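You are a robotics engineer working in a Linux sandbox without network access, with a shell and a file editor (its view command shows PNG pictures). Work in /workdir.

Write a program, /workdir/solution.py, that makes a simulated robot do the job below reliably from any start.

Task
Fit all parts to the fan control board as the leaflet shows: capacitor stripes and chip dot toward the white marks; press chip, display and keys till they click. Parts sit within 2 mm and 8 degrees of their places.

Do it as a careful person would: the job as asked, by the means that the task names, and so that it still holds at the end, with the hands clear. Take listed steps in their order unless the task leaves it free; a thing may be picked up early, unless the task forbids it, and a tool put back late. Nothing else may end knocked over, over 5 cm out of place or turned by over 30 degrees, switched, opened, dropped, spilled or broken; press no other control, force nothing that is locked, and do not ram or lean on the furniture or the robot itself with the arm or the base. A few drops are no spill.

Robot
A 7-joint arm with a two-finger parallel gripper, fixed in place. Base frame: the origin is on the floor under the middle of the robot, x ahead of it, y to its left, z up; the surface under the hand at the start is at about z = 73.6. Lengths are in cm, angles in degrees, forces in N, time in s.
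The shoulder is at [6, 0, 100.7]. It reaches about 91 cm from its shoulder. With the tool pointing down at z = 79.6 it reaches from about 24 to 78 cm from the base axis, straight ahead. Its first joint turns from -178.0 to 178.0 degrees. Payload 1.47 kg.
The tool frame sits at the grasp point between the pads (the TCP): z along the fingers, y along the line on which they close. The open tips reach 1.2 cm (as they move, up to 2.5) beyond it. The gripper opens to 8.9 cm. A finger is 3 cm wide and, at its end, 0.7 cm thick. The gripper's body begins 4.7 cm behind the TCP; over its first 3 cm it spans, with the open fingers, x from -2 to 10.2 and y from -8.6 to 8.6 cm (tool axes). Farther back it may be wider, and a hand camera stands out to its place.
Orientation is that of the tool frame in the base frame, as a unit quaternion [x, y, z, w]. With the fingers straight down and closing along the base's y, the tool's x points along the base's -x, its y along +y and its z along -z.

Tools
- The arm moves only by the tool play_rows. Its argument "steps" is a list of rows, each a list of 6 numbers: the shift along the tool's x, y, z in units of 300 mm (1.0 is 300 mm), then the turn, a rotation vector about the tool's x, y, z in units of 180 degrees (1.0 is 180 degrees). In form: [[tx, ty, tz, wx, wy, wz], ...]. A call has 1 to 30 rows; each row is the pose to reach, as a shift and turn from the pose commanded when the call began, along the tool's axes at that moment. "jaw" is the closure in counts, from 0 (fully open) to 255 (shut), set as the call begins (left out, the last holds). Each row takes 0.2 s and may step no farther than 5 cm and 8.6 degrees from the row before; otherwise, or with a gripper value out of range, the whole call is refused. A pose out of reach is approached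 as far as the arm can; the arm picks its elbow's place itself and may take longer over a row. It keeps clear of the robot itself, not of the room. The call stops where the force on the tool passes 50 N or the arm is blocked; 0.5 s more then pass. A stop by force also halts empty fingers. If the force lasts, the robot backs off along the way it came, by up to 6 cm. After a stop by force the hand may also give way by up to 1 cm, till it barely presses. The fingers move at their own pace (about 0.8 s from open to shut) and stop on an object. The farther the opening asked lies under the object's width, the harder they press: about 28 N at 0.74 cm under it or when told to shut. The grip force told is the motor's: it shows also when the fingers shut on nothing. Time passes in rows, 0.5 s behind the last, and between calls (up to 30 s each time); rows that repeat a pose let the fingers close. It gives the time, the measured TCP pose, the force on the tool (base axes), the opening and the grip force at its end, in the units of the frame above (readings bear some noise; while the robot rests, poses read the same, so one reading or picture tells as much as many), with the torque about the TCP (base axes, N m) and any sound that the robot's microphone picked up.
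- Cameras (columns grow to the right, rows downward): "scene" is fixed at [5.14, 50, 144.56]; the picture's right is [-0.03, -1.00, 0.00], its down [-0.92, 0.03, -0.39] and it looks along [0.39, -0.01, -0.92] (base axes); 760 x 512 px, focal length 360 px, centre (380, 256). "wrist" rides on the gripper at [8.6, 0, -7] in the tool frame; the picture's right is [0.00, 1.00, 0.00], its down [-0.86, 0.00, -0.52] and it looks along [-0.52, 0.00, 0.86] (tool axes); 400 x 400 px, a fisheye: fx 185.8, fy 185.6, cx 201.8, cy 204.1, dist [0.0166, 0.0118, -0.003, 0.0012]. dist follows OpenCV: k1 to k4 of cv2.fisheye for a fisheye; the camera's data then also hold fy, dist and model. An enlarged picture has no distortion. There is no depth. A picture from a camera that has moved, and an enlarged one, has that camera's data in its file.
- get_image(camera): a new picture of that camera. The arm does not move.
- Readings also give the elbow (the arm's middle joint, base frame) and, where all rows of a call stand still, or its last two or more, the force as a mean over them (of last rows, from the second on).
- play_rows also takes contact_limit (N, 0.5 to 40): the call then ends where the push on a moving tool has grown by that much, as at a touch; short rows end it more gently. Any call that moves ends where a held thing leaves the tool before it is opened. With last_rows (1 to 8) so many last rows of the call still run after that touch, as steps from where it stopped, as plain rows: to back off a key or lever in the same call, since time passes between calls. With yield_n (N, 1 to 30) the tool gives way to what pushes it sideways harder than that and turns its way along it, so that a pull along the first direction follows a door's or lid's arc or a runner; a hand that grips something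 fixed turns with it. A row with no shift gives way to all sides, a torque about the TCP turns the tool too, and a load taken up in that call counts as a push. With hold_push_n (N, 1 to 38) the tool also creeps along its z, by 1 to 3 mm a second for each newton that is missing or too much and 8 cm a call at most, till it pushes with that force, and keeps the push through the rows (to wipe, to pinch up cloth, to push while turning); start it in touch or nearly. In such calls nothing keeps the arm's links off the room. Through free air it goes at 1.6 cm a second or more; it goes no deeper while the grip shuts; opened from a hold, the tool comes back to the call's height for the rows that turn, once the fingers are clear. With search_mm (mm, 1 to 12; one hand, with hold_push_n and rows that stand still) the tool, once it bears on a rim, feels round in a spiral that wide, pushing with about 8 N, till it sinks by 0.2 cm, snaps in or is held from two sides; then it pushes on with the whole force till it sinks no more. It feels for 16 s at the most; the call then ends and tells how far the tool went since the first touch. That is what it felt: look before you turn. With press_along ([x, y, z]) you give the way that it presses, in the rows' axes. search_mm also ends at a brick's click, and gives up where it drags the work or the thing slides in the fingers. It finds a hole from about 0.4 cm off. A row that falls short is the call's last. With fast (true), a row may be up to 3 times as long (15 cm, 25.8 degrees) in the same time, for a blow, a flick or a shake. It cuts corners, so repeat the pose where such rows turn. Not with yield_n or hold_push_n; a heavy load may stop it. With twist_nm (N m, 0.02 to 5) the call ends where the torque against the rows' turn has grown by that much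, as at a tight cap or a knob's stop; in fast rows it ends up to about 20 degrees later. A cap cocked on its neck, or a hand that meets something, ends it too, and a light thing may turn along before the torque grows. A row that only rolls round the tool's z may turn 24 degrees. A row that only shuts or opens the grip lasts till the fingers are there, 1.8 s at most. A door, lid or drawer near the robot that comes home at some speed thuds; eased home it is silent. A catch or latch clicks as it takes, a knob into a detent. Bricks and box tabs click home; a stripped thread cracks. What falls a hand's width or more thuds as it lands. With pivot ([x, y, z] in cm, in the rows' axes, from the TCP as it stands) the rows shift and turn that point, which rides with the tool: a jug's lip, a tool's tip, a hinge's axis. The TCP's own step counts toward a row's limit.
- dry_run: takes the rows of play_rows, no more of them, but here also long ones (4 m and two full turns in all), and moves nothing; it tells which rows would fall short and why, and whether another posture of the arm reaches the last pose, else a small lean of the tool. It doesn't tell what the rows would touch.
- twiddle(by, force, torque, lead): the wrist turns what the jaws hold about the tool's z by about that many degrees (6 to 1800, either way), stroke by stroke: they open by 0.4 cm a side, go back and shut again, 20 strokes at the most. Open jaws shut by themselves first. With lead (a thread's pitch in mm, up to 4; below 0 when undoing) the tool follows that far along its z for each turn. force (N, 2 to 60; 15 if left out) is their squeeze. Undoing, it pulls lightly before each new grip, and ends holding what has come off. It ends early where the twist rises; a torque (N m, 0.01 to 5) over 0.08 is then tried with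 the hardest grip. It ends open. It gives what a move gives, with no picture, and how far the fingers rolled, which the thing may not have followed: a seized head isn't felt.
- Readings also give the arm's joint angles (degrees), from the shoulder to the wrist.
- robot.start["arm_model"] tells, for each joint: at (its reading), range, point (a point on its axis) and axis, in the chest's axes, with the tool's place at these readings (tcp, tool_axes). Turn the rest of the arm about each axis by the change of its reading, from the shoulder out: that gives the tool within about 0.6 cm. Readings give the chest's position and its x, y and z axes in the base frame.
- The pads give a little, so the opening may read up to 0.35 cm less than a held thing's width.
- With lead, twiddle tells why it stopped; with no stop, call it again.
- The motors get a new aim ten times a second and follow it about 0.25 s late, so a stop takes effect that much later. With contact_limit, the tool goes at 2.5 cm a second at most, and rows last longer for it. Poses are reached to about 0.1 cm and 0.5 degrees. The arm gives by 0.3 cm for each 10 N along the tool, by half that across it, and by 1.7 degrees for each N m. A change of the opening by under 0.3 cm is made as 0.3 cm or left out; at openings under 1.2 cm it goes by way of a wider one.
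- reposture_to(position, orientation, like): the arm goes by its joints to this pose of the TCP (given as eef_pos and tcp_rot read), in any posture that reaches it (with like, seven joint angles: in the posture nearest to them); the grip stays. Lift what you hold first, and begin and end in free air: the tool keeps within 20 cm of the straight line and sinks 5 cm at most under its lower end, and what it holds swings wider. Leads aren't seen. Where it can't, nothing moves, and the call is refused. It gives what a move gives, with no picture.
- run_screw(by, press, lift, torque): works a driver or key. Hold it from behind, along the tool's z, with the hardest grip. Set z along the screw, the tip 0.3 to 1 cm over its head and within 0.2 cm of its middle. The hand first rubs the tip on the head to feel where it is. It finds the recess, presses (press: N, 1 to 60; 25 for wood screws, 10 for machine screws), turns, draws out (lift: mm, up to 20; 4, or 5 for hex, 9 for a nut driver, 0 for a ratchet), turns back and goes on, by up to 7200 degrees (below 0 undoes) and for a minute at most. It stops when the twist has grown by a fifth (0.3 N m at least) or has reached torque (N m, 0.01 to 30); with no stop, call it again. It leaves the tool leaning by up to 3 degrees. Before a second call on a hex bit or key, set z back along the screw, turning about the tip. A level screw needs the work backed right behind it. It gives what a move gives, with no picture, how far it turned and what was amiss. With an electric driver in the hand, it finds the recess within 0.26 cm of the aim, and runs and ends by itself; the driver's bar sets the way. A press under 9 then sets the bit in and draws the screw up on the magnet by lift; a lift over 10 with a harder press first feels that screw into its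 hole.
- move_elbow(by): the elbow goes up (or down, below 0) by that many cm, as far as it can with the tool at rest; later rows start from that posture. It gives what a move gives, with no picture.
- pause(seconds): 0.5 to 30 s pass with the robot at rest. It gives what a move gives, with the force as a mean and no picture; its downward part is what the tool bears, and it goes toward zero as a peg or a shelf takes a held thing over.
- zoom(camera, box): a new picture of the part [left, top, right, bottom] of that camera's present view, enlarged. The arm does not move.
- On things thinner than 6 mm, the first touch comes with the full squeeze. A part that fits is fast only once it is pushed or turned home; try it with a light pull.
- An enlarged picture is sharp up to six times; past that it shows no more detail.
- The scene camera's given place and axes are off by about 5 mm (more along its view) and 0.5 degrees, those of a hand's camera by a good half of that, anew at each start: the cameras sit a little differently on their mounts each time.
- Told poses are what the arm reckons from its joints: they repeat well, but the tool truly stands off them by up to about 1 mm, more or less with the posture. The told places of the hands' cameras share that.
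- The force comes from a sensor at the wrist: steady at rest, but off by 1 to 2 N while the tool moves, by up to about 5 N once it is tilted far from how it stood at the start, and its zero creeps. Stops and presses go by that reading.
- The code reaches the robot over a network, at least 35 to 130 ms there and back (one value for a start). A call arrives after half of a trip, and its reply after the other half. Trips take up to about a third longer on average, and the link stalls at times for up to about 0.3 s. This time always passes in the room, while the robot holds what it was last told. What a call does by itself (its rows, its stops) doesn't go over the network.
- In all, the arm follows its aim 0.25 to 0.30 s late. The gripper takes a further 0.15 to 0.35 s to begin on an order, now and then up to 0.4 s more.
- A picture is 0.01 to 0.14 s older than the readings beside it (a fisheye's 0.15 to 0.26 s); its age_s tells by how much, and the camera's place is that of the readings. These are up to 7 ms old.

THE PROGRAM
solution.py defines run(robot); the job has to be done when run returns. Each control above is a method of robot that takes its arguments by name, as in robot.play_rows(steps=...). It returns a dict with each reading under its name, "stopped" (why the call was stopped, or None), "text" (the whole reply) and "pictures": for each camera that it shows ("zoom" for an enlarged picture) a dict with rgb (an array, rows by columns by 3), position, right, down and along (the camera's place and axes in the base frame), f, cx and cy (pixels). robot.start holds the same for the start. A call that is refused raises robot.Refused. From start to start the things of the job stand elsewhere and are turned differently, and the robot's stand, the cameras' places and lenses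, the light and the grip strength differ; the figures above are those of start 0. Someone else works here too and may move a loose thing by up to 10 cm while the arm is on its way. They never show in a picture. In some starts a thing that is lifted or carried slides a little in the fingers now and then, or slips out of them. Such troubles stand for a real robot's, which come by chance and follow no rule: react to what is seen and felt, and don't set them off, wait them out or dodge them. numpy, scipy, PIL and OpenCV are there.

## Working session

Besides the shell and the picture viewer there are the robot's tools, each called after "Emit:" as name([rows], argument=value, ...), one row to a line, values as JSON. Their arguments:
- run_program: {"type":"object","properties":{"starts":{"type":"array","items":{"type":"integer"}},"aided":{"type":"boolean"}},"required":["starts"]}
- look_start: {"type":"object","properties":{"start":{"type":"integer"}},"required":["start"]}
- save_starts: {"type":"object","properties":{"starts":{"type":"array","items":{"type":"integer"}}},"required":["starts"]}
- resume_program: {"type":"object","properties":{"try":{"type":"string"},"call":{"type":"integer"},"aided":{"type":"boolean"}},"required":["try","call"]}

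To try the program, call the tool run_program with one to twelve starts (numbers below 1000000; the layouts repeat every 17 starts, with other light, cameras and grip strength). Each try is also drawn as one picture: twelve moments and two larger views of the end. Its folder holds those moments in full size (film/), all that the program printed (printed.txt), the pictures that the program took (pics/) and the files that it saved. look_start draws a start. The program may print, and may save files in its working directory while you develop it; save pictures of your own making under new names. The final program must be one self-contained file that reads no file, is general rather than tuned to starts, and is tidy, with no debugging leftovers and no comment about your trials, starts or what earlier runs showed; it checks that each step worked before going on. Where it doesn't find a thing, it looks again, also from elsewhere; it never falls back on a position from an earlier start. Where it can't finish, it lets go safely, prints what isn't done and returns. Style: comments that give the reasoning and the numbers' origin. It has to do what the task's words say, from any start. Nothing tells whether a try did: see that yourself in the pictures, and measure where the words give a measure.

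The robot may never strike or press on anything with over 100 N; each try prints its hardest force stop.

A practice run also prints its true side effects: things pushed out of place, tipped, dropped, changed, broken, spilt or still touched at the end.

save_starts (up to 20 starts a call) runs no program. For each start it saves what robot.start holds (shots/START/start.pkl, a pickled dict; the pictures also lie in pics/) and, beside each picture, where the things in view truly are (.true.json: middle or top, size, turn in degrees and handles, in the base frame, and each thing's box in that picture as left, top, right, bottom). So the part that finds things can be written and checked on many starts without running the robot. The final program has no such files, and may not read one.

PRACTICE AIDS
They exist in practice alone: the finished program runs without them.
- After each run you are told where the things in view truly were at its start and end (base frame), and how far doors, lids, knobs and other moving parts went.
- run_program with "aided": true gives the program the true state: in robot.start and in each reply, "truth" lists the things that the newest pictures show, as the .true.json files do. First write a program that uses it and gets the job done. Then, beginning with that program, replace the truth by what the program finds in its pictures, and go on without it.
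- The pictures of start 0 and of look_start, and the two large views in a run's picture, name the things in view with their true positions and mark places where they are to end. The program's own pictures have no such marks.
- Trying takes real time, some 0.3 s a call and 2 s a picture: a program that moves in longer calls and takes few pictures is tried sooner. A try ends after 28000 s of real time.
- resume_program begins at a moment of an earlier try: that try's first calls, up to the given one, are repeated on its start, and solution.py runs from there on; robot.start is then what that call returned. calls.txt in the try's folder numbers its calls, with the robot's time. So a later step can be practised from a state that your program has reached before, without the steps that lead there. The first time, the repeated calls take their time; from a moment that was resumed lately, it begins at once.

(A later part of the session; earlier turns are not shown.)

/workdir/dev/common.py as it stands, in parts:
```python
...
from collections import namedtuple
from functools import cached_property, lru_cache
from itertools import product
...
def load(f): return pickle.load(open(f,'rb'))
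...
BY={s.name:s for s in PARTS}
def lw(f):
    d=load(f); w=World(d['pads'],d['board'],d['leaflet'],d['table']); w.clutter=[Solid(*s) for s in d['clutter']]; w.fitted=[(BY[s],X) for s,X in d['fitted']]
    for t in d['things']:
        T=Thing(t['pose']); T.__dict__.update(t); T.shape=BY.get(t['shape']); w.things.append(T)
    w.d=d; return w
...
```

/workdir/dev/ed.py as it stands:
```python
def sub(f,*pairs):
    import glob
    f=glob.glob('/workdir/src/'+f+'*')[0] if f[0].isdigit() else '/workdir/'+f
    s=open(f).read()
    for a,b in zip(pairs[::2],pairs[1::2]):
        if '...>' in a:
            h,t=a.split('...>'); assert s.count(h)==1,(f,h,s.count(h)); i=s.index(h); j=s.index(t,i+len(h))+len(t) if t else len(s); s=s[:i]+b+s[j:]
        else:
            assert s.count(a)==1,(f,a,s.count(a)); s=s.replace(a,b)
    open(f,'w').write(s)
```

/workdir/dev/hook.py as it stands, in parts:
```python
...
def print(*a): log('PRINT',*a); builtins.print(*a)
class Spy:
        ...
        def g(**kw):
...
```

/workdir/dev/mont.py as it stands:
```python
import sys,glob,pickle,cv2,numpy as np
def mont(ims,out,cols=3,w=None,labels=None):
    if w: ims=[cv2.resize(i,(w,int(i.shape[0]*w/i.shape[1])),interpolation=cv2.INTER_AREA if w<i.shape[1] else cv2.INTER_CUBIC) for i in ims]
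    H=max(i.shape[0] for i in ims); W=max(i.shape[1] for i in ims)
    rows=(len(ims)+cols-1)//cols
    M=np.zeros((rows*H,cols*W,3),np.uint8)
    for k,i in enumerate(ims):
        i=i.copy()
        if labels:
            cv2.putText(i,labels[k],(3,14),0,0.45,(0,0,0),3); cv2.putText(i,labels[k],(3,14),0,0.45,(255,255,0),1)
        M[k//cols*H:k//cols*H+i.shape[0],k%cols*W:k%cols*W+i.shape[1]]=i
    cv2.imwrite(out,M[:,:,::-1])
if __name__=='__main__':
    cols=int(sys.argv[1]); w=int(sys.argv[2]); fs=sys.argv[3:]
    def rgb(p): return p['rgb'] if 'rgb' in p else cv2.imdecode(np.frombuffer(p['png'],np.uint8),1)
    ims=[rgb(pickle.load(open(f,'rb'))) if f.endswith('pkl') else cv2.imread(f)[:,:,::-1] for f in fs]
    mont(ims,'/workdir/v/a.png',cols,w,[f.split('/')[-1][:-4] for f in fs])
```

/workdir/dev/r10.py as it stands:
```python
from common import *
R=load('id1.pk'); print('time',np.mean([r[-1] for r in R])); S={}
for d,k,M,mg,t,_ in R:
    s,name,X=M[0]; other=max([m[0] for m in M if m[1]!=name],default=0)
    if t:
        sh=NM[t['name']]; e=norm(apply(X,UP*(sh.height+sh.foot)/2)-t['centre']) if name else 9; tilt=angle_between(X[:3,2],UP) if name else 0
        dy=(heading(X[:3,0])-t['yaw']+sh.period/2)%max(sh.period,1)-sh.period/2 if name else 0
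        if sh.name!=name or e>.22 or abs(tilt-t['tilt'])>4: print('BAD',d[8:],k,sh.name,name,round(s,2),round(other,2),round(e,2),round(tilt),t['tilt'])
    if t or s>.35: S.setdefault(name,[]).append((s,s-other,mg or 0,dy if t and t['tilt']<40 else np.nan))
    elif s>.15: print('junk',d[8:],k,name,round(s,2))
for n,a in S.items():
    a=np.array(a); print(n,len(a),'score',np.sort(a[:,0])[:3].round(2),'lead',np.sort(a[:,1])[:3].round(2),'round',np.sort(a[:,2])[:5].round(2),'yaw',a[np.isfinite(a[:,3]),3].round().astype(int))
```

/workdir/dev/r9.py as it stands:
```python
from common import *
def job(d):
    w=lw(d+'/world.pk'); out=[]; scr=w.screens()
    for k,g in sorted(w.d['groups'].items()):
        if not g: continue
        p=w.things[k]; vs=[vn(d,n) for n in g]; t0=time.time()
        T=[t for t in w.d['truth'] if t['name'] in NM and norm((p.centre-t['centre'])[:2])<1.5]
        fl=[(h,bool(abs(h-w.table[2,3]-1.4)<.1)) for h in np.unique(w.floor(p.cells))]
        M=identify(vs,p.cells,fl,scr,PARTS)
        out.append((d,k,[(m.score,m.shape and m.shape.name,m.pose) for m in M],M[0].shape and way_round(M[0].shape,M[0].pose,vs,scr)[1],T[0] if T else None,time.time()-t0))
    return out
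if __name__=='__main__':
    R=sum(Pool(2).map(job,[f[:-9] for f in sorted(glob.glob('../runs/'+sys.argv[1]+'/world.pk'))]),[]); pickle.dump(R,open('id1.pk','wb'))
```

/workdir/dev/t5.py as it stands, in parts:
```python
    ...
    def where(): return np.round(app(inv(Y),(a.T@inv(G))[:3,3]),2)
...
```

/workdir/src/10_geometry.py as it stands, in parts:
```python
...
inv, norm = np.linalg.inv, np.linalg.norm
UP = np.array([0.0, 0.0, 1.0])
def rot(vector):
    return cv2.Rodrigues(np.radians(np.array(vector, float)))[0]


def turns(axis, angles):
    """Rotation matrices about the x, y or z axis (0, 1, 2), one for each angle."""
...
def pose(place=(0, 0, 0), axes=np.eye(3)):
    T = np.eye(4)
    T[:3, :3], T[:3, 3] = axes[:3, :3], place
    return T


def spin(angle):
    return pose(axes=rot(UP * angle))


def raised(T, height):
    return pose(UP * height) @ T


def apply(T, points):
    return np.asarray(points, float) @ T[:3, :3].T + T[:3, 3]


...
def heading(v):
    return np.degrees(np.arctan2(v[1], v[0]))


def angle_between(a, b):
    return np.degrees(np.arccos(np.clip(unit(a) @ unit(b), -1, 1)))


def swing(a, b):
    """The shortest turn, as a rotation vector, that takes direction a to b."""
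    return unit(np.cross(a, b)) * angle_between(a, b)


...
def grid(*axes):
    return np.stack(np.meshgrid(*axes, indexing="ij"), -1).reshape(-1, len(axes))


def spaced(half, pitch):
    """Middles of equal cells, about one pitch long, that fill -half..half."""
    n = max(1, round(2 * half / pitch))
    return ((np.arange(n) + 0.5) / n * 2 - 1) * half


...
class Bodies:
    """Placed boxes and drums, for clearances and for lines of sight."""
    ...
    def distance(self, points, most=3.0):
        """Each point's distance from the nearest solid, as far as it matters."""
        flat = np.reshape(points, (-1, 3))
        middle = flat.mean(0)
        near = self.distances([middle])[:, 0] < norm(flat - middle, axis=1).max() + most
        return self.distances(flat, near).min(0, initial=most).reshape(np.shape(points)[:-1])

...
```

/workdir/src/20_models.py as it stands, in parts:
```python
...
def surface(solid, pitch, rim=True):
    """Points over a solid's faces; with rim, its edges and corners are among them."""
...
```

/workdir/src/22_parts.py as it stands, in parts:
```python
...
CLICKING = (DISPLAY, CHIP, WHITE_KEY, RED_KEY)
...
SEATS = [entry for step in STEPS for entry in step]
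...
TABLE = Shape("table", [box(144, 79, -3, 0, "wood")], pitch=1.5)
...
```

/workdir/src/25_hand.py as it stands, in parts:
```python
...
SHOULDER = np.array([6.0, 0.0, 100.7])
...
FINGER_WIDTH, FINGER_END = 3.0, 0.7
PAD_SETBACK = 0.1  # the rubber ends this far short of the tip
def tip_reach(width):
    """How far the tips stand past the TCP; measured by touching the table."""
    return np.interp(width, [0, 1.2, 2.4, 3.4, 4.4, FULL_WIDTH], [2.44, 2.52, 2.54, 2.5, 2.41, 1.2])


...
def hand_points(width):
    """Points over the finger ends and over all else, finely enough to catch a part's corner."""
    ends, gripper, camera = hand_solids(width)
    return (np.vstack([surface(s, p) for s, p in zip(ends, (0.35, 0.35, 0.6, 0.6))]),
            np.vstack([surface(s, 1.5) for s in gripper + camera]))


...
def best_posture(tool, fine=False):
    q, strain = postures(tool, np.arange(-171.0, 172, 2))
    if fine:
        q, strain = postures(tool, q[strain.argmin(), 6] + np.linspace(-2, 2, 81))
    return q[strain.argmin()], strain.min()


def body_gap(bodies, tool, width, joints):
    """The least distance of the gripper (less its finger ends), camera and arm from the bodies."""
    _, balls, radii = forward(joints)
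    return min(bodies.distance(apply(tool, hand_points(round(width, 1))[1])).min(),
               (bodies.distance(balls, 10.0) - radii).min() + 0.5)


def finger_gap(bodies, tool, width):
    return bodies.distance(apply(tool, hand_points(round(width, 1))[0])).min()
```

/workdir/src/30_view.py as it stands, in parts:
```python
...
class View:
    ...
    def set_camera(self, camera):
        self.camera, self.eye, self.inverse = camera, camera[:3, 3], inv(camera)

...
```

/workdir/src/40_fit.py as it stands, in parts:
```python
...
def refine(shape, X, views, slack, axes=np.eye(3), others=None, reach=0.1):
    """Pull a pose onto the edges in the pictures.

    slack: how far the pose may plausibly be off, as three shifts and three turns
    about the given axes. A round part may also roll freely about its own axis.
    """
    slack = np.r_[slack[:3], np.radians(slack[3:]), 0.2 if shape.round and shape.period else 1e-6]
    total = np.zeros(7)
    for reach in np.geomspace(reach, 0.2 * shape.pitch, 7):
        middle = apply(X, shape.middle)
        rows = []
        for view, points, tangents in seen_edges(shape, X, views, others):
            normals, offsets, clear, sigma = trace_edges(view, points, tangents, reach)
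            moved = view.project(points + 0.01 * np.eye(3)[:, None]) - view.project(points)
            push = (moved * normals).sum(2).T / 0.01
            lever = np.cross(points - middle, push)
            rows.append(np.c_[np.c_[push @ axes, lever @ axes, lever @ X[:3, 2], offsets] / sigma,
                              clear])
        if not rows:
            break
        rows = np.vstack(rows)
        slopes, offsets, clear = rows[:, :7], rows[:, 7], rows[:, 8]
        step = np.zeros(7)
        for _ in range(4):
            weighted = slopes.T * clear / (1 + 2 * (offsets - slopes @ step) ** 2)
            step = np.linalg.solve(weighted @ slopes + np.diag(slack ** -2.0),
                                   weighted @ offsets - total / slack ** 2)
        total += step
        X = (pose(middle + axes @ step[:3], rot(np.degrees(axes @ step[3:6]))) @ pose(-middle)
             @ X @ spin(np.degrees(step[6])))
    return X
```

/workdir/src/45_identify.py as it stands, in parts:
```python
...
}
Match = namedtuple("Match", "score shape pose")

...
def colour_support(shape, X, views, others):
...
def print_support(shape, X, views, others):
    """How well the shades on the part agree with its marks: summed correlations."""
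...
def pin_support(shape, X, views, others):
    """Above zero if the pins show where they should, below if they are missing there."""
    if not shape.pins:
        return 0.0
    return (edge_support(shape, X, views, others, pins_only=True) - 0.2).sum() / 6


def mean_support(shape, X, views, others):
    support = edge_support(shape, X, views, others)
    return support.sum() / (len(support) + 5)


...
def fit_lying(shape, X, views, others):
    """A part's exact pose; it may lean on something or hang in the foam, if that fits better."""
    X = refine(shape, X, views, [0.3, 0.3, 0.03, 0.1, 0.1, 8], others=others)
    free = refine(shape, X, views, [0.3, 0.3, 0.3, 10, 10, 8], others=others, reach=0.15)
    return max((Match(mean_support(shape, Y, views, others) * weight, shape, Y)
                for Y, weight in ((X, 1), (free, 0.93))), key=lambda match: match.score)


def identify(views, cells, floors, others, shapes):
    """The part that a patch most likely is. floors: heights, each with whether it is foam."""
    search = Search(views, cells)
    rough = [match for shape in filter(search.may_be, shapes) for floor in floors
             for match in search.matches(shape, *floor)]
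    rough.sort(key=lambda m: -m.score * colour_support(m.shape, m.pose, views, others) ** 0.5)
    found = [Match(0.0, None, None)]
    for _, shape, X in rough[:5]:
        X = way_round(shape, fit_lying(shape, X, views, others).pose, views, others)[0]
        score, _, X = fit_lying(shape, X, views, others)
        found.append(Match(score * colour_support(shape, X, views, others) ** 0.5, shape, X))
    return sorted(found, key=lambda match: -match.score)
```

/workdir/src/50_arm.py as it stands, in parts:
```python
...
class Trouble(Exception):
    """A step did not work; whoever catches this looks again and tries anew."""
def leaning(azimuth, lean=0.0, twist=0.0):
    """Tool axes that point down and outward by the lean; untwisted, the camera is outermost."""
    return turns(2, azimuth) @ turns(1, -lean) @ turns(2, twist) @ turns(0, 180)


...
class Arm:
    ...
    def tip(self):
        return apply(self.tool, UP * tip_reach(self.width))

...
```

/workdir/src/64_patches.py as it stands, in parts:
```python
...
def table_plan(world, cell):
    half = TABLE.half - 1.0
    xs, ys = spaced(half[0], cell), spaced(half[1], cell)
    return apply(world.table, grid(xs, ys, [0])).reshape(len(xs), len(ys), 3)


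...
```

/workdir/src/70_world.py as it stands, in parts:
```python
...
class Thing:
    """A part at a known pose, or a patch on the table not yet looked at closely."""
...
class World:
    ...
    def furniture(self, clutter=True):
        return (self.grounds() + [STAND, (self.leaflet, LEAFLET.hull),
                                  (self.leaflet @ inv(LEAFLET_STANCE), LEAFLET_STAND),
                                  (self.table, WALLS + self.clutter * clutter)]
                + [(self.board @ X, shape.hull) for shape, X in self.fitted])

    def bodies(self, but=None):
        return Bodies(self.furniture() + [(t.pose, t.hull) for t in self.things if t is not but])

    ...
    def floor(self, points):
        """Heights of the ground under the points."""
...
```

View /workdir/v/a.png

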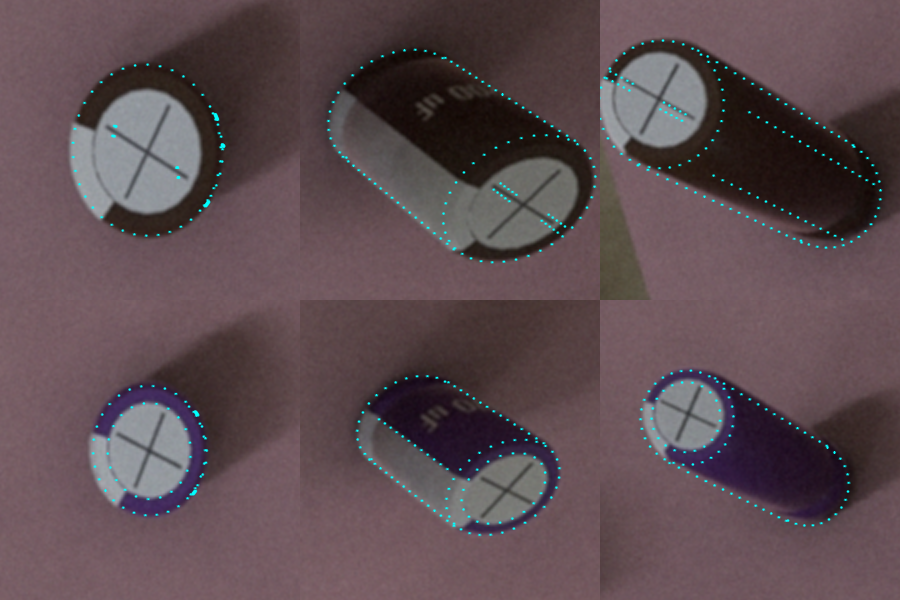

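```bash
cd /workdir/dev && python3 - <<'E'
from ed import sub
sub('40',''' A round part may also roll freely about its own axis.
    """
    slack = np.r_[slack[:3], np.radians(slack[3:]), 0.2 if shape.round and shape.period else 1e-6]
    total = np.zeros(7)''','''
    """
    slack, total = np.r_[slack[:3], np.radians(slack[3:])], np.zeros(6)''','''            rows.append(np.c_[np.c_[push @ axes, lever @ axes, lever @ X[:3, 2], offsets] / sigma,
                              clear])''','''            if shape.round:
                lever -= np.outer(lever @ X[:3, 2], X[:3, 2])  # edges tell little of its roll
            rows.append(np.c_[np.c_[push @ axes, lever @ axes, offsets] / sigma, clear])''','rows[:, :7], rows[:, 7], rows[:, 8]','rows[:, :6], rows[:, 6], rows[:, 7]','step = np.zeros(7)','step = np.zeros(6)','''        X = (pose(middle + axes @ step[:3], rot(np.degrees(axes @ step[3:6]))) @ pose(-middle)
             @ X @ spin(np.degrees(step[6])))''','''        X = pose(middle + axes @ step[:3], rot(np.degrees(axes @ step[3:]))) @ pose(-middle) @ X''')
sub('45','''def way_round(...>def stances''','''def best_roll(shape, X, views, others, rolls):
    """The turn about the part's axis that pins and marks speak for most, and all merits."""
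    merits = np.array([2 * np.tanh(pin_support(shape, X @ spin(roll), views, others) / 2)
                       + 2 * print_support(shape, X @ spin(roll), views, others) for roll in rolls])
    return X @ spin(rolls[merits.argmax()]), merits


def way_round(shape, X, views, others):
    """The likeliest of the poses that have the same outline, and whether its roll is sure."""
    if shape.round and 0.3 < X[2, 2] < 0.95:
        # Tipped, it stands on its rim and both pins.
        return X @ spin(heading(X[2]) + 90), True
    rolls = np.arange(0, max(shape.period, 1), 8 if shape.round else 180)
    flips = [pose(), pose(2 * shape.middle, turns(0, 180))][:1 + shape.reversible]
    X, merits = max((best_roll(shape, X @ flip, views, others, rolls) for flip in flips),
                    key=lambda entry: entry[1].max() + 0.1 * entry[0][2, 2])
    if shape.round and shape.period:
        X = best_roll(shape, X, views, others, np.arange(-6, 7, 1.5))[0]
    return X, not shape.pins or len(rolls) == 1 or np.ptp(merits) > 0.3


def stances''','''    X = refine(shape, X, views, [0.3, 0.3, 0.03, 0.1, 0.1, 8], others=others)...>def identify''','''    X = refine(shape, X, views, [0.3, 0.3, 0.1, 0.01, 0.01, 8], others=others)
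    free = refine(shape, X, views, [0.3, 0.3, 0.3, 10, 10, 8], others=others, reach=0.15)
    better = mean_support(shape, free, views, others) > 1.1 * mean_support(shape, X, views, others)
    return free if better and angle_between(free[2, :3], X[2, :3]) > 3 else X


def rate(shape, X, views, others):
    return mean_support(shape, X, views, others) * colour_support(shape, X, views, others) ** 0.5


def identify''','''    found = [Match(0.0, None, None)]...>    return sorted''','''    found = [Match(0.0, None, None)]
    for match in rough[:5]:
        shape = match.shape
        X, sure = way_round(shape, fit_lying(shape, match.pose, views, others), views, others)
        X = fit_lying(shape, X, views, others)
        found.append(Match(rate(shape, X, views, others), shape, X, sure))
    return sorted''','"score shape pose")','"score shape pose roll_known", defaults=[False])')
sub('dev/r9.py','M[0].shape and way_round(M[0].shape,M[0].pose,vs,scr)[1]','M[0].roll_known')
sub('dev/r10.py',"elif s>.15:","elif s>.15 and name!='relay':")
E
python3 r9.py '01[46]*' && python3 r10.py
```

```text
time 1.243335278340558
BAD 014_start0 10 transformer display 0.13 0.12 0.74 90 0
BAD 014_start0 11 buzzer buzzer 0.56 0.16 0.24 31 31
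BAD 014_start0 14 purple capacitor purple capacitor 0.65 0.26 0.23 3 0
BAD 014_start0 23 grey capacitor grey capacitor 0.47 0.34 0.27 90 90
junk 014_start0 24 yellow capacitor 0.19
BAD 014_start20 8 buzzer buzzer 0.53 0.16 0.25 31 31
junk 014_start20 21 display 0.25
junk 014_start20 23 yellow capacitor 0.17
BAD 014_start21 5 terminal strip terminal strip 0.35 0.0 0.42 180 0
junk 014_start21 8 display 0.17
junk 014_start21 13 display 0.3
BAD 014_start24 4 terminal strip terminal strip 0.4 0.0 0.49 176 0
BAD 014_start24 5 choke choke 0.33 0.14 0.33 90 90
junk 014_start24 13 white key 0.33
BAD 014_start24 18 brown capacitor display 0.27 0.24 0.33 90 90
junk 014_start24 20 yellow capacitor 0.18
junk 014_start24 24 chip 0.31
BAD 014_start27 1 yellow capacitor yellow capacitor 0.41 0.13 0.25 90 90
BAD 014_start27 2 choke choke 0.47 0.25 0.25 90 90
BAD 014_start27 4 terminal strip terminal strip 0.5 0.0 0.52 177 0
BAD 014_start27 11 chip chip 0.57 0.2 0.28 0 0
junk 014_start27 17 display 0.22
junk 014_start27 18 display 0.23
junk 014_start27 19 display 0.16
BAD 014_start28 2 terminal strip terminal strip 0.44 0.0 0.22 0 0
BAD 014_start28 5 relay relay 0.33 0.0 0.24 0 0
BAD 014_start28 6 yellow capacitor yellow capacitor 0.45 0.17 0.23 90 90
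BAD 014_start28 8 buzzer buzzer 0.48 0.11 0.25 0 0
BAD 014_start28 10 chip chip 0.45 0.33 0.27 0 0
BAD 014_start28 13 brown capacitor brown capacitor 0.26 0.26 0.24 90 90
junk 014_start28 14 display 0.24
junk 014_start28 16 white key 0.34
junk 014_start29 1 red key 0.31
junk 014_start29 23 display 0.31
junk 014_start31 0 red key 0.34
BAD 014_start31 1 choke choke 0.39 0.23 0.27 90 90
BAD 014_start31 4 relay relay 0.46 0.0 0.36 4 0
junk 014_start31 8 white key 0.16
junk 014_start31 9 display 0.32
BAD 014_start31 17 brown capacitor brown capacitor 0.42 0.18 0.27 93 90
junk 014_start31 18 display 0.27
junk 014_start31 21 chip 0.34
BAD 014_start32 3 relay relay 0.41 0.0 0.39 0 0
BAD 014_start32 10 transformer grey capacitor 0.22 0.21 0.37 180 0
BAD 016_start22 9 buzzer buzzer 0.45 0.1 0.08 4 0
junk 016_start22 21 display 0.19
junk 016_start22 22 display 0.2
junk 016_start33 21 display 0.25
red key 12 score [0.43 0.44 0.44] lead [0.17 0.2  0.26] round [1. 1. 1. 1. 1.] yaw []
choke 15 score [0.33 0.39 0.42] lead [0.16 0.19 0.21] round [1. 1. 1. 1. 1.] yaw []
relay 45 score [0.33 0.39 0.39] lead [0.33 0.39 0.39] round [0. 0. 0. 0. 0.] yaw [   0    3    1    1    2    7   -1    1    0   -2   -2  178   -3   -1    1    3   -1 -176  179   -1    0    0   -1    0    1    1    0    2    2    2   -1
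   -1    0    0    0    0    0    0    0   -1    0    0    0    0    0]
terminal strip 15 score [0.35 0.4  0.44] lead [0.35 0.4  0.44] round [1. 1. 1. 1. 1.] yaw [ 1  1 -2 -1  0  0  0  0  0  0  0  0  0  0  0]
display 17 score [0.13 0.27 0.42] lead [0.02 0.03 0.12] round [1. 1. 1. 1. 1.] yaw [-141  180 -180]
buzzer 15 score [0.38 0.41 0.45] lead [0.18 0.25 0.35] round [0. 0. 0. 1. 1.] yaw [  5  -1   2  -2  -2 -51  66  -2   8   0   4  33   1   2   0]
yellow capacitor 14 score [0.41 0.43 0.45] lead [0.14 0.24 0.26] round [1. 1. 1. 1. 1.] yaw [0]
chip 15 score [0.45 0.45 0.46] lead [0.04 0.13 0.21] round [1. 1. 1. 1. 1.] yaw [ 0  0  0 -1  0  0  0  1  0  0  0  1  0  0  0]
purple capacitor 30 score [0.35 0.4  0.4 ] lead [0.18 0.19 0.19] round [1. 1. 1. 1. 1.] yaw [-2  0  1  9  1  0 -1 -1  2  0  0 -1  3  0 -1  1  6  4  0  1  0  0  1 -1  2  1 -1  0  1  0]
brown capacitor 26 score [0.26 0.37 0.4 ] lead [0.   0.11 0.18] round [1. 1. 1. 1. 1.] yaw [  3   0   0   1  -2   4   5 -11   1   0   0   1   0   0   1]
white key 39 score [0.41 0.45 0.46] lead [0.29 0.29 0.31] round [1. 1. 1. 1. 1.] yaw []
cooler 9 score [0.36 0.48 0.49] lead [0.04 0.09 0.13] round [1. 1. 1. 1. 1.] yaw []
grey capacitor 12 score [0.22 0.42 0.47] lead [0.02 0.11 0.13] round [1. 1. 1. 1. 1.] yaw [179]
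transformer 12 score [0.36 0.36 0.38] lead [0.05 0.1  0.12] round [1. 1. 1. 1. 1.] yaw [ 0  0  0  0  0  0  0  0  0  0 -1  0]
```

```bash
cd /workdir && cat > src/82_grips.py <<'E'


# ---------------------------------------------------------------------------
# Choosing grips. A lying part is taken with the hand leaning one way and stood up with it
# leaning the other way; where no grip suits both ends, the part is set down in between.
# ---------------------------------------------------------------------------

PLAY = 0.35        # least room between an open finger and the part
CLEARANCE = 0.13   # least room between a finger and anything else
HOVER = 5.0        # height from which the hand goes straight down
STEEPEST_LEAN = 66  # beyond this the wrist meets the table
Grip = namedtuple("Grip", "cost tool width")  # tool: its pose in the part's frame
# A pose of the part, and for each grip direction how deep the fingers can go and at what cost.
Place = namedtuple("Place", "pose depths costs")


@lru_cache(maxsize=4)
class Grips:
    """All ways to pinch a shape: directions x offsets across the fingers x depths of the tips.

    Offsets and depths count from the part's middle.
    """

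    OFFSETS, DEPTHS = np.arange(-1.2, 1.21, 0.3), np.arange(-1.2, 1.31, 0.05)

    def __init__(self, shape, roll):
        """roll: the direction of the first closing axis, which is free on a round part."""
        self.shape = shape
        points = np.vstack([surface(s, 0.25) for s in shape.hull]) - shape.middle
        frames = [leaning(roll + 90 + a) for a in range(0, 180, 15 if shape.round else 90)]
        rows = []
        for frame in frames + [turns(2, roll) @ turns(0, 90)]:
            axes, along = frame @ turns(1, np.arange(0, 360, 5)), points @ frame[:, 1]
            on_pins = frame[2, 1] > 0.5 and shape.foot < 0
            low, high = along.min(), along.max()
            sides = [points[along > high - 0.04], points[along < low + 0.04]]
            if shape.round and frame[2, 1] < 0.5:
                low, high = -shape.half[0], shape.half[0]
                sides = [grid([0], [0], np.linspace(-0.5, 0.5, 12) * shape.height)]
            costs = self.hold_costs(sides[0], axes)
            if on_pins:
                covered = self.insets(sides[1], axes).min(0) > 0.15
                costs = np.where(covered, costs + 3, np.inf)
            rows.append((axes, costs, *np.outer([high - low, (high + low) / 2], np.ones(len(axes)))))
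        self.axes, self.costs, self.widths, self.centres = map(np.concatenate, zip(*rows))
        self.least = np.minimum.accumulate(self.costs, axis=2)

    def insets(self, contacts, axes):
        """How far each contact point lies inside the finger's pad, for every grip."""
        across, deep = ((contacts @ axes[..., k].T)[..., None, None] for k in (0, 2))
        return np.minimum(np.float32(FINGER_WIDTH / 2 - np.abs(across - self.OFFSETS[:, None])),
                          np.float32(self.DEPTHS - deep)) - PAD_SETBACK

    def hold_costs(self, contacts, axes):
        """A deep bite keeps the part from slipping out, a wide contact keeps it from turning."""
        insets = self.insets(contacts, axes)
        shares = np.clip(insets / 0.15 + 0.5, 1e-6, 1)
        means = np.tensordot(shares / shares.sum(0), np.c_[contacts, (contacts ** 2).sum(1)], (0, 0))
        spread = np.sqrt(np.abs(means[..., 3] - (means[..., :3] ** 2).sum(-1)))
        off_centre = np.einsum("nkdi,ni->nkd", means[..., :3], axes[..., 0]) - self.OFFSETS[:, None]
        bite = insets.max(0)
        costs = (0.1 / np.clip(bite, 0.01, 0.9) ** 2 + 0.3 / (np.minimum(spread, 0.7) + 0.1)
                 + 0.2 * off_centre ** 2 + 0.1 * self.DEPTHS)
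        return np.where(bite > 0.13, costs, np.inf)

    def place(self, X, floor, bodies=None, easy_lean=65):
        """How deep the fingers can go with the part at X; a lean of easy_lean costs one."""
        middle, axes = apply(X, self.shape.middle), X[:3, :3] @ self.axes
        lean = angle_between(axes[..., 2], -UP)
        x, y, z = axes[:, 2].T[..., None]
        outer = self.widths[:, None] / 2 + PLAY + FINGER_END
        room = (middle[2] - floor - CLEARANCE + x * self.OFFSETS + y * self.centres[:, None]
                - np.abs(x) * FINGER_WIDTH / 2 - np.abs(y) * outer)
        able = (lean < STEEPEST_LEAN) & (np.abs(y[:, 0]) < 0.55)
        depths = np.where(able[:, None], room / np.maximum(-z, 0.1), -9)
        if bodies:
            # Grid points just inside the bodies stand for them, each as a ball that fills them.
            points = grid(spaced(4.5, 0.25), spaced(4.5, 0.25), np.arange(0.12, 4.5, 0.25))
            points[:, 2] += floor - middle[2]
            inside = -bodies.distance(points + middle, 0.5)
            shell = (inside > 0) & (inside < 0.26)
            points, margin = points[shell], inside[shell] + CLEARANCE
            for n in np.flatnonzero(able):
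                across, out, deep = (points @ axes[n]).T
                out = np.abs(out - self.centres[n]) - self.widths[n] / 2
                # The finger grows thicker 1.7 and 3.6 cm behind its tip.
                behind = np.select([out < -margin] + [out < PLAY + t + margin for t in (0.7, 1.15, 2.4)],
                                   [99, 0, 1.7, 3.6], 99)
                hit = np.abs(across - self.OFFSETS[:, None]) < FINGER_WIDTH / 2 + margin
                depths[n] = np.minimum(depths[n], np.where(hit, deep + behind - margin, 9).min(1, initial=9))
        return Place(X, depths, (lean / easy_lean) ** 2 + 4 * y[:, 0] ** 2)

    def between(self, a, b):
        """The grips that the fingers have room for at both places, cheapest first."""
        last = np.searchsorted(self.DEPTHS, np.minimum(a.depths, b.depths)) - 1
        costs = np.take_along_axis(self.least, last[..., None], 2)[..., 0]
        costs = np.where(last < 0, np.inf, costs + (a.costs + b.costs)[:, None])
        for n in np.argsort(costs.min(1))[:np.isfinite(costs).any(1).sum()]:
            k, width = costs[n].argmin(), self.widths[n]
            depth = self.DEPTHS[self.costs[n, k, :last[n, k] + 1].argmin()]
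            tool = (pose(self.shape.middle, self.axes[n])
                    @ pose([self.OFFSETS[k], self.centres[n], depth - tip_reach(width)]))
            for side in (0, 180):
                yield Grip(costs[n, k], tool @ spin(side), width)


def effort(tool, width, bodies):
    """The strain of working at a tool pose and above it; infinite if the arm can't."""
    total, postures = 0.0, []
    for T in (tool, raised(tool, HOVER)):
        joints, strain = best_posture(T)
        if np.isinf(strain):
            return np.inf
        gap = body_gap(bodies, T, width + 2 * PLAY, joints)
        if gap < 0.4 or finger_gap(bodies, T, width + 2 * PLAY) < -0.05:
            return np.inf
        total += 0.4 * strain + 0.2 / gap
        postures.append(joints[3:])
    return total if np.ptp(postures, axis=0).max() < 40 else np.inf


class Planner:
    """Plans the next move of one loose part toward its seat."""

    def __init__(self, world, thing, seat):
        self.world, self.thing, self.bodies = world, thing, world.bodies(but=thing)
        shape, X = thing.shape, thing.pose
        roll = round(heading(X[2]) + 90) if shape.round and abs(X[2, 2]) < 0.98 else 0
        self.grips = Grips(shape, roll)
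        self.seats = [world.board @ pose(seat) @ spin(a) for a in range(0, 360, shape.period or 90)]
        # A drum lies on any line of its side; those under a closing axis are the useful ones.
        self.rests = [X @ spin(heading(X[2]) - 15 * round(heading(X[2]) / 15) - roll)
                      if shape.round and abs(X[2, 2]) < 0.1 else X
                      for X, upset in shape.rests if upset > 9.5 or shape.round]

    def best_grip(self, a, b, fixed):
        """The best grip between two places; the arm is only tried at the fixed ones."""
        best = Grip(np.inf, None, None)
        ground = Bodies([(pose(), TABLE.hull)])
        for grip in self.grips.between(a, b):
            if grip.cost + 0.2 >= best.cost:
                break
            cost = grip.cost
            for place in (a, b):
                tool = place.pose @ grip.tool
                if any(place is other for other in fixed):
                    cost += effort(tool, grip.width, self.bodies) if cost < best.cost else 0
                elif ground.distance(apply(tool, hand_points(4.0)[1])).min() < 0.8:
                    cost = np.inf
            best = min(best, grip._replace(cost=cost), key=lambda entry: entry.cost)
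        return best

    def plan(self):
        """The grip to take, and the pose to set the part down in (None: it goes to its seat)."""
        thing, grips = self.thing, self.grips
        start = grips.place(thing.pose, self.world.floor(thing.centre)[0], self.bodies)
        lift = 0.1 * (thing.shape in CLICKING)  # these are let go before they are home
        goals = [grips.place(raised(X, lift), self.world.board[2, 3], self.bodies, easy_lean=38)
                 for X in self.seats]
        places = [start, *goals, *(grips.place(X, 0.0) for X in self.rests)]
        first_rest = 1 + len(goals)

        @lru_cache(maxsize=None)
        def hoped(i, j):
            return next(grips.between(places[i], places[j]), Grip(np.inf, None, None)).cost

        @lru_cache(maxsize=None)
        def proven(i, j):
            return self.best_grip(places[i], places[j], places[:first_rest])

        # Best first: a way is costed by the fingers alone, and by the arm only once it leads.
        queue = [(0.0, False, (0,))]
        for _ in range(400):
            if not queue:
                break
            cost, checked, way = heappop(queue)
            legs = list(zip(way, way[1:]))
            if np.isinf(cost):
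                break
            if not 0 < way[-1] < first_rest:
                for j in range(1 if legs or thing.roll_known else first_rest,
                               len(places) if len(legs) < 2 else first_rest):
                    heappush(queue, (cost + 1 + hoped(way[-1], j), False, (*way, j)))
            elif not checked:
                heappush(queue, (sum(1 + proven(*leg).cost for leg in legs), True, way))
            elif len(legs) == 1:
                return proven(*legs[0]), None
            else:
                target = self.stage(places[way[1]].pose, [proven(*leg) for leg in legs[:2]])
                if target is not None:
                    return proven(*legs[0]), target
        raise Trouble(f"no grip suits the {thing.shape.name}")

    @cached_property
    def free_spots(self):
        """Open places on the table, well within reach and away from its edge, best first."""
        world = self.world
        spots = table_plan(world, 2.0)[3:-3, 3:-3].reshape(-1, 3)
        reach = norm((spots - SHOULDER)[:, :2], axis=1)
        spots = spots[(reach > 36) & (reach < 66)]
        above = Bodies(world.furniture()[1:] + [(t.pose, t.hull) for t in world.things
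                                                if t is not self.thing])
        room = above.distance(spots + 0.3 * UP, 8.0)
        merit = room - 0.08 * norm(spots - self.thing.centre, axis=1) - 99 * (room < 3.5)
        found = []
        while len(found) < 10 and merit.max() > -50:
            found.append(spots[merit.argmax()])
            merit[norm(spots - found[-1], axis=1) < 6] = -99
        return found

    def stage(self, rest, grips):
        """A pose on the table, in the given rest, at which the arm can work with all the grips."""
        best = (np.inf, None)
        for rank, spot in enumerate(self.free_spots):
            for yaw in range(0, 360, 20):
                X = spin(yaw) @ rest
                X[:3, 3] += spot - apply(X, self.thing.shape.middle) * [1, 1, 0]
                cost = 0.1 * rank
                for grip in grips:
                    cost += effort(X @ grip.tool, grip.width + 1, self.bodies) if cost < best[0] else 0
                best = min(best, (cost, X), key=lambda entry: entry[0])
            if best[0] < 0.1 * rank + 0.5 * len(grips):
                break
        return best[1]
E
cd dev && python3 - <<'E'
from ed import sub
sub('00','from functools','from copy import copy\nfrom functools')
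sub('45','''def best_roll(''','''def aligned(shape, X, views, others):
    """The views, each shifted to fit the part: the arm's told poses are off by up to 0.1 cm."""
    views = [copy(view) for view in views]
    for view in views:
        sight = rot(swing(UP, X[:3, 3] - view.eye + 1e-3))
        Y = refine(shape, X, [view], [0.1, 0.1, 0.001, 0.01, 0.01, 0.01], sight, others, 0.07)
        view.set_camera(pose((X - Y)[:3, 3]) @ view.camera)
    return views


def best_roll(''','''        shape = match.shape
        X, sure = way_round(shape, fit_lying(shape, match.pose, views, others), views, others)
        X = fit_lying(shape, X, views, others)
        found.append(Match(rate(shape, X, views, others), shape, X, sure))
''','''        shape, X = match.shape, fit_lying(match.shape, match.pose, views, others)
        X, sure = way_round(shape, X, aligned(shape, X, views, others), others)
        X = fit_lying(shape, X, views, others)
        score = rate(shape, X, aligned(shape, X, views, others), others)
        found.append(Match(score * (0.9 if X[2, 2] < -0.9 else 1), shape, X, sure))  # seldom upside down
''')
sub('dev/r10.py','e>.22','e>.4')
E
python3 r9.py '01[46]*' && python3 r10.py | cut -c1-200
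cat > p1.py <<'E'
from common import *
R=load('id1.pk')
def mk(d):
    w=lw(d+'/world.pk'); w.things=[]
    for dd,k,M,mg,t,_ in R:
        if dd==d and M[0][0]>.38 and (t or M[0][1] not in('relay',)): T=Thing(M[0][2],BY[M[0][1]]); T.roll_known=bool(mg) or not T.shape.round; w.things.append(T)
    return w
def job(d):
    w=mk(d); out=[d]; T0=time.time()
    for shape,seat in SEATS:
        c=sorted([t for t in w.things if t.shape is shape],key=lambda t:t.pose[2,2]); s=''
        if c:
            t=c[0]; t0=time.time(); s=f"  {shape.name[:6]} r{norm((t.centre-SHOULDER)[:2]):.0f} t{angle_between(t.pose[:3,2],UP):.0f}:"; hard=False
            for _ in range(4):
                try: P=Planner(w,t,seat); g,X=P.plan()
                except Trouble as e: s+=' FAIL'; hard=True; break
                tool=t.pose@g.tool; s+=f" [c{g.cost:.1f} w{g.width:.1f} lean{angle_between(tool[:3,2],-UP):.0f}/{angle_between(((pose() if X is None else X)@g.tool)[:3,2],-UP):.0f} st{best_posture(tool)[1]:.1f} tip{apply(g.tool,UP*tip_reach(g.width)).round(1)}]"
                hard|=g.cost>4 or X is not None
                if X is None: break
                t.pose=X; t.roll_known=True
            w.things.remove(t)
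            if hard or len(sys.argv)>2: out.append(s+f' {time.time()-t0:.1f}s')
        w.fitted.append((shape,pose(seat)))
    return '\n'.join(out)+f'\n  total {time.time()-T0:.0f}s'
if __name__=='__main__':
    for s in Pool(2).imap(job,[f[:-9] for f in sorted(glob.glob('../runs/'+sys.argv[1]+'/world.pk')) if any(r[0]==f[:-9] for r in R)]): print(s)
E
python3 p1.py 016_start2 v
```

```text
time 1.4276370322904108
BAD 014_start0 10 transformer display 0.14 0.13 0.74 90 0
junk 014_start0 24 yellow capacitor 0.18
junk 014_start20 21 display 0.25
junk 014_start20 23 yellow capacitor 0.18
junk 014_start20 24 display 0.17
BAD 014_start21 5 terminal strip terminal strip 0.35 0.0 0.42 180 0
junk 014_start21 8 display 0.18
junk 014_start21 13 display 0.3
BAD 014_start24 1 relay relay 0.65 0.0 0.16 4 0
BAD 014_start24 18 brown capacitor display 0.28 0.24 0.33 90 90
junk 014_start24 20 yellow capacitor 0.23
junk 014_start24 24 chip 0.33
junk 014_start27 17 display 0.23
junk 014_start27 18 display 0.24
junk 014_start27 19 display 0.19
junk 014_start28 14 display 0.23
junk 014_start28 16 white key 0.34
junk 014_start29 23 display 0.34
BAD 014_start31 4 relay relay 0.54 0.0 0.36 4 0
junk 014_start31 8 white key 0.18
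junk 014_start31 9 display 0.33
junk 014_start31 18 chip 0.32
junk 014_start31 21 chip 0.33
junk 014_start31 23 transformer 0.16
BAD 014_start32 10 transformer grey capacitor 0.27 0.21 0.43 0 0
BAD 016_start22 9 buzzer buzzer 0.61 0.12 0.08 4 0
junk 016_start22 21 display 0.21
junk 016_start22 22 display 0.29
junk 016_start26 15 display 0.17
junk 016_start33 21 display 0.25
red key 14 score [0.39 0.39 0.47] lead [0.06 0.2  0.28] round [1. 1. 1. 1. 1.] yaw []
choke 15 score [0.35 0.44 0.57] lead [0.18 0.19 0.3 ] round [1. 1. 1. 1. 1.] yaw []
relay 46 score [0.34 0.39 0.42] lead [0.3  0.34 0.42] round [1. 1. 1. 1. 1.] yaw [ 0  3  1  1  2  7 -1  1  0  0 -2 -1 -3 -1  1  3 -1  4 -1 -1  0  0 -1  0  1  1  0  2  2  2 -1 -1  0  0  0  0  0  0  0 -
terminal strip 15 score [0.35 0.52 0.54] lead [0.35 0.49 0.52] round [1. 1. 1. 1. 1.] yaw [ 1  1 -2 -1  0  0  0  0  0  0  0  0  0  0  0]
display 17 score [0.14 0.28 0.63] lead [0.01 0.04 0.24] round [1. 1. 1. 1. 1.] yaw [-141  180 -180]
buzzer 15 score [0.42 0.59 0.59] lead [0.21 0.38 0.4 ] round [0. 0. 0. 0. 1.] yaw [  5  -1   2  -2  -2 -51  66  -2   8   0  21  33   1   2   0]
yellow capacitor 14 score [0.55 0.55 0.59] lead [0.32 0.35 0.38] round [1. 1. 1. 1. 1.] yaw [0]
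chip 15 score [0.48 0.55 0.55] lead [0.13 0.16 0.34] round [1. 1. 1. 1. 1.] yaw [ 0  0  0 -1  0  0  0  1  0  0  0  1  0  0  0]
purple capacitor 30 score [0.43 0.45 0.46] lead [0.14 0.2  0.26] round [1. 1. 1. 1. 1.] yaw [-2  0  1  4  1  0  1 -1  2  4  0 -1  0  0  0  2  0  0  1 -1  0  0  0 -1  4 -1  1  0  1  0]
brown capacitor 26 score [0.29 0.44 0.5 ] lead [0.01 0.22 0.22] round [1. 1. 1. 1. 1.] yaw [ 0  0  0 -1 -1  9  0  1  1  0  0  1  0  0  0]
white key 40 score [0.42 0.56 0.56] lead [0.28 0.4  0.41] round [1. 1. 1. 1. 1.] yaw []
cooler 9 score [0.36 0.55 0.6 ] lead [0.13 0.15 0.18] round [1. 1. 1. 1. 1.] yaw []
grey capacitor 12 score [0.27 0.61 0.61] lead [0.05 0.22 0.26] round [1. 1. 1. 1. 1.] yaw [179]
transformer 12 score [0.39 0.44 0.46] lead [0.02 0.19 0.2 ] round [1. 1. 1. 1. 1.] yaw [ 0  0  0  0  0  0  0  0  0  0 -1  0]
../runs/016_start2
  displa r55 t0: [c1.0 w1.9 lean0/0 st0.0 tip[-0.   0.   0.1]] 0.1s
  chip r51 t0: [c2.3 w1.4 lean0/0 st0.0 tip[-0.   0.   0.1]] 0.1s
  white  r44 t0: [c1.3 w1.2 lean0/0 st0.0 tip[-0.   0.   0.2]] 0.4s
  red ke r28 t0: [c1.5 w1.5 lean0/0 st0.2 tip[ 0.1 -0.3  0.2]] 0.7s
  termin r58 t0: [c0.8 w1.2 lean0/0 st0.0 tip[-0.   0.   0.5]] 0.1s
  buzzer r71 t32: [c1.4 w1.7 lean9/5 st0.3 tip[0.  0.3 0.2]] [c1.6 w1.7 lean26/5 st0.0 tip[ 0.  -0.3  0.3]] 0.3s
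  relay r62 t0: [c0.9 w1.6 lean0/0 st0.0 tip[-0.   0.   0.5]] 0.1s
  relay r59 t0: [c0.9 w1.6 lean0/0 st0.0 tip[-0.   0.   0.5]] 0.1s
  relay r56 t0: [c0.8 w1.6 lean0/0 st0.0 tip[-0.   0.   0.5]] 0.1s
  purple r50 t0: [c1.0 w1.2 lean0/0 st0.0 tip[-0.   0.   0.3]] 0.3s
  purple r52 t0: [c1.0 w1.2 lean0/0 st0.0 tip[0.  0.  0.2]] 0.3s
  brown  r70 t90: [c4.1 w1.6 lean25/65 st0.2 tip[-0.  -0.   0.9]] [c3.1 w1.6 lean35/55 st0.0 tip[0.1 0.6 1.5]] [c3.8 w1.6 lean65/25 st0.3 tip[0.2 0.7 0.8]] 0.7s
  brown  r49 t0: [c1.0 w1.6 lean0/0 st0.0 tip[-0.   0.   0.4]] 0.4s
  choke r74 t90: [c1.6 w1.5 lean10/10 st0.3 tip[0.  0.3 1. ]] [c4.3 w1.5 lean60/30 st0.2 tip[-0.1 -0.7  1. ]] 0.2s
  yellow r55 t90: [c0.8 w2.6 lean0/0 st0.1 tip[-0.  -0.4  0.9]] [c3.0 w2.6 lean65/25 st0.0 tip[0.  0.9 0.8]] 0.2s
  transf r65 t0: [c0.9 w2.6 lean0/0 st0.1 tip[-0.  -0.   1.3]] 0.1s
  total 4s
```

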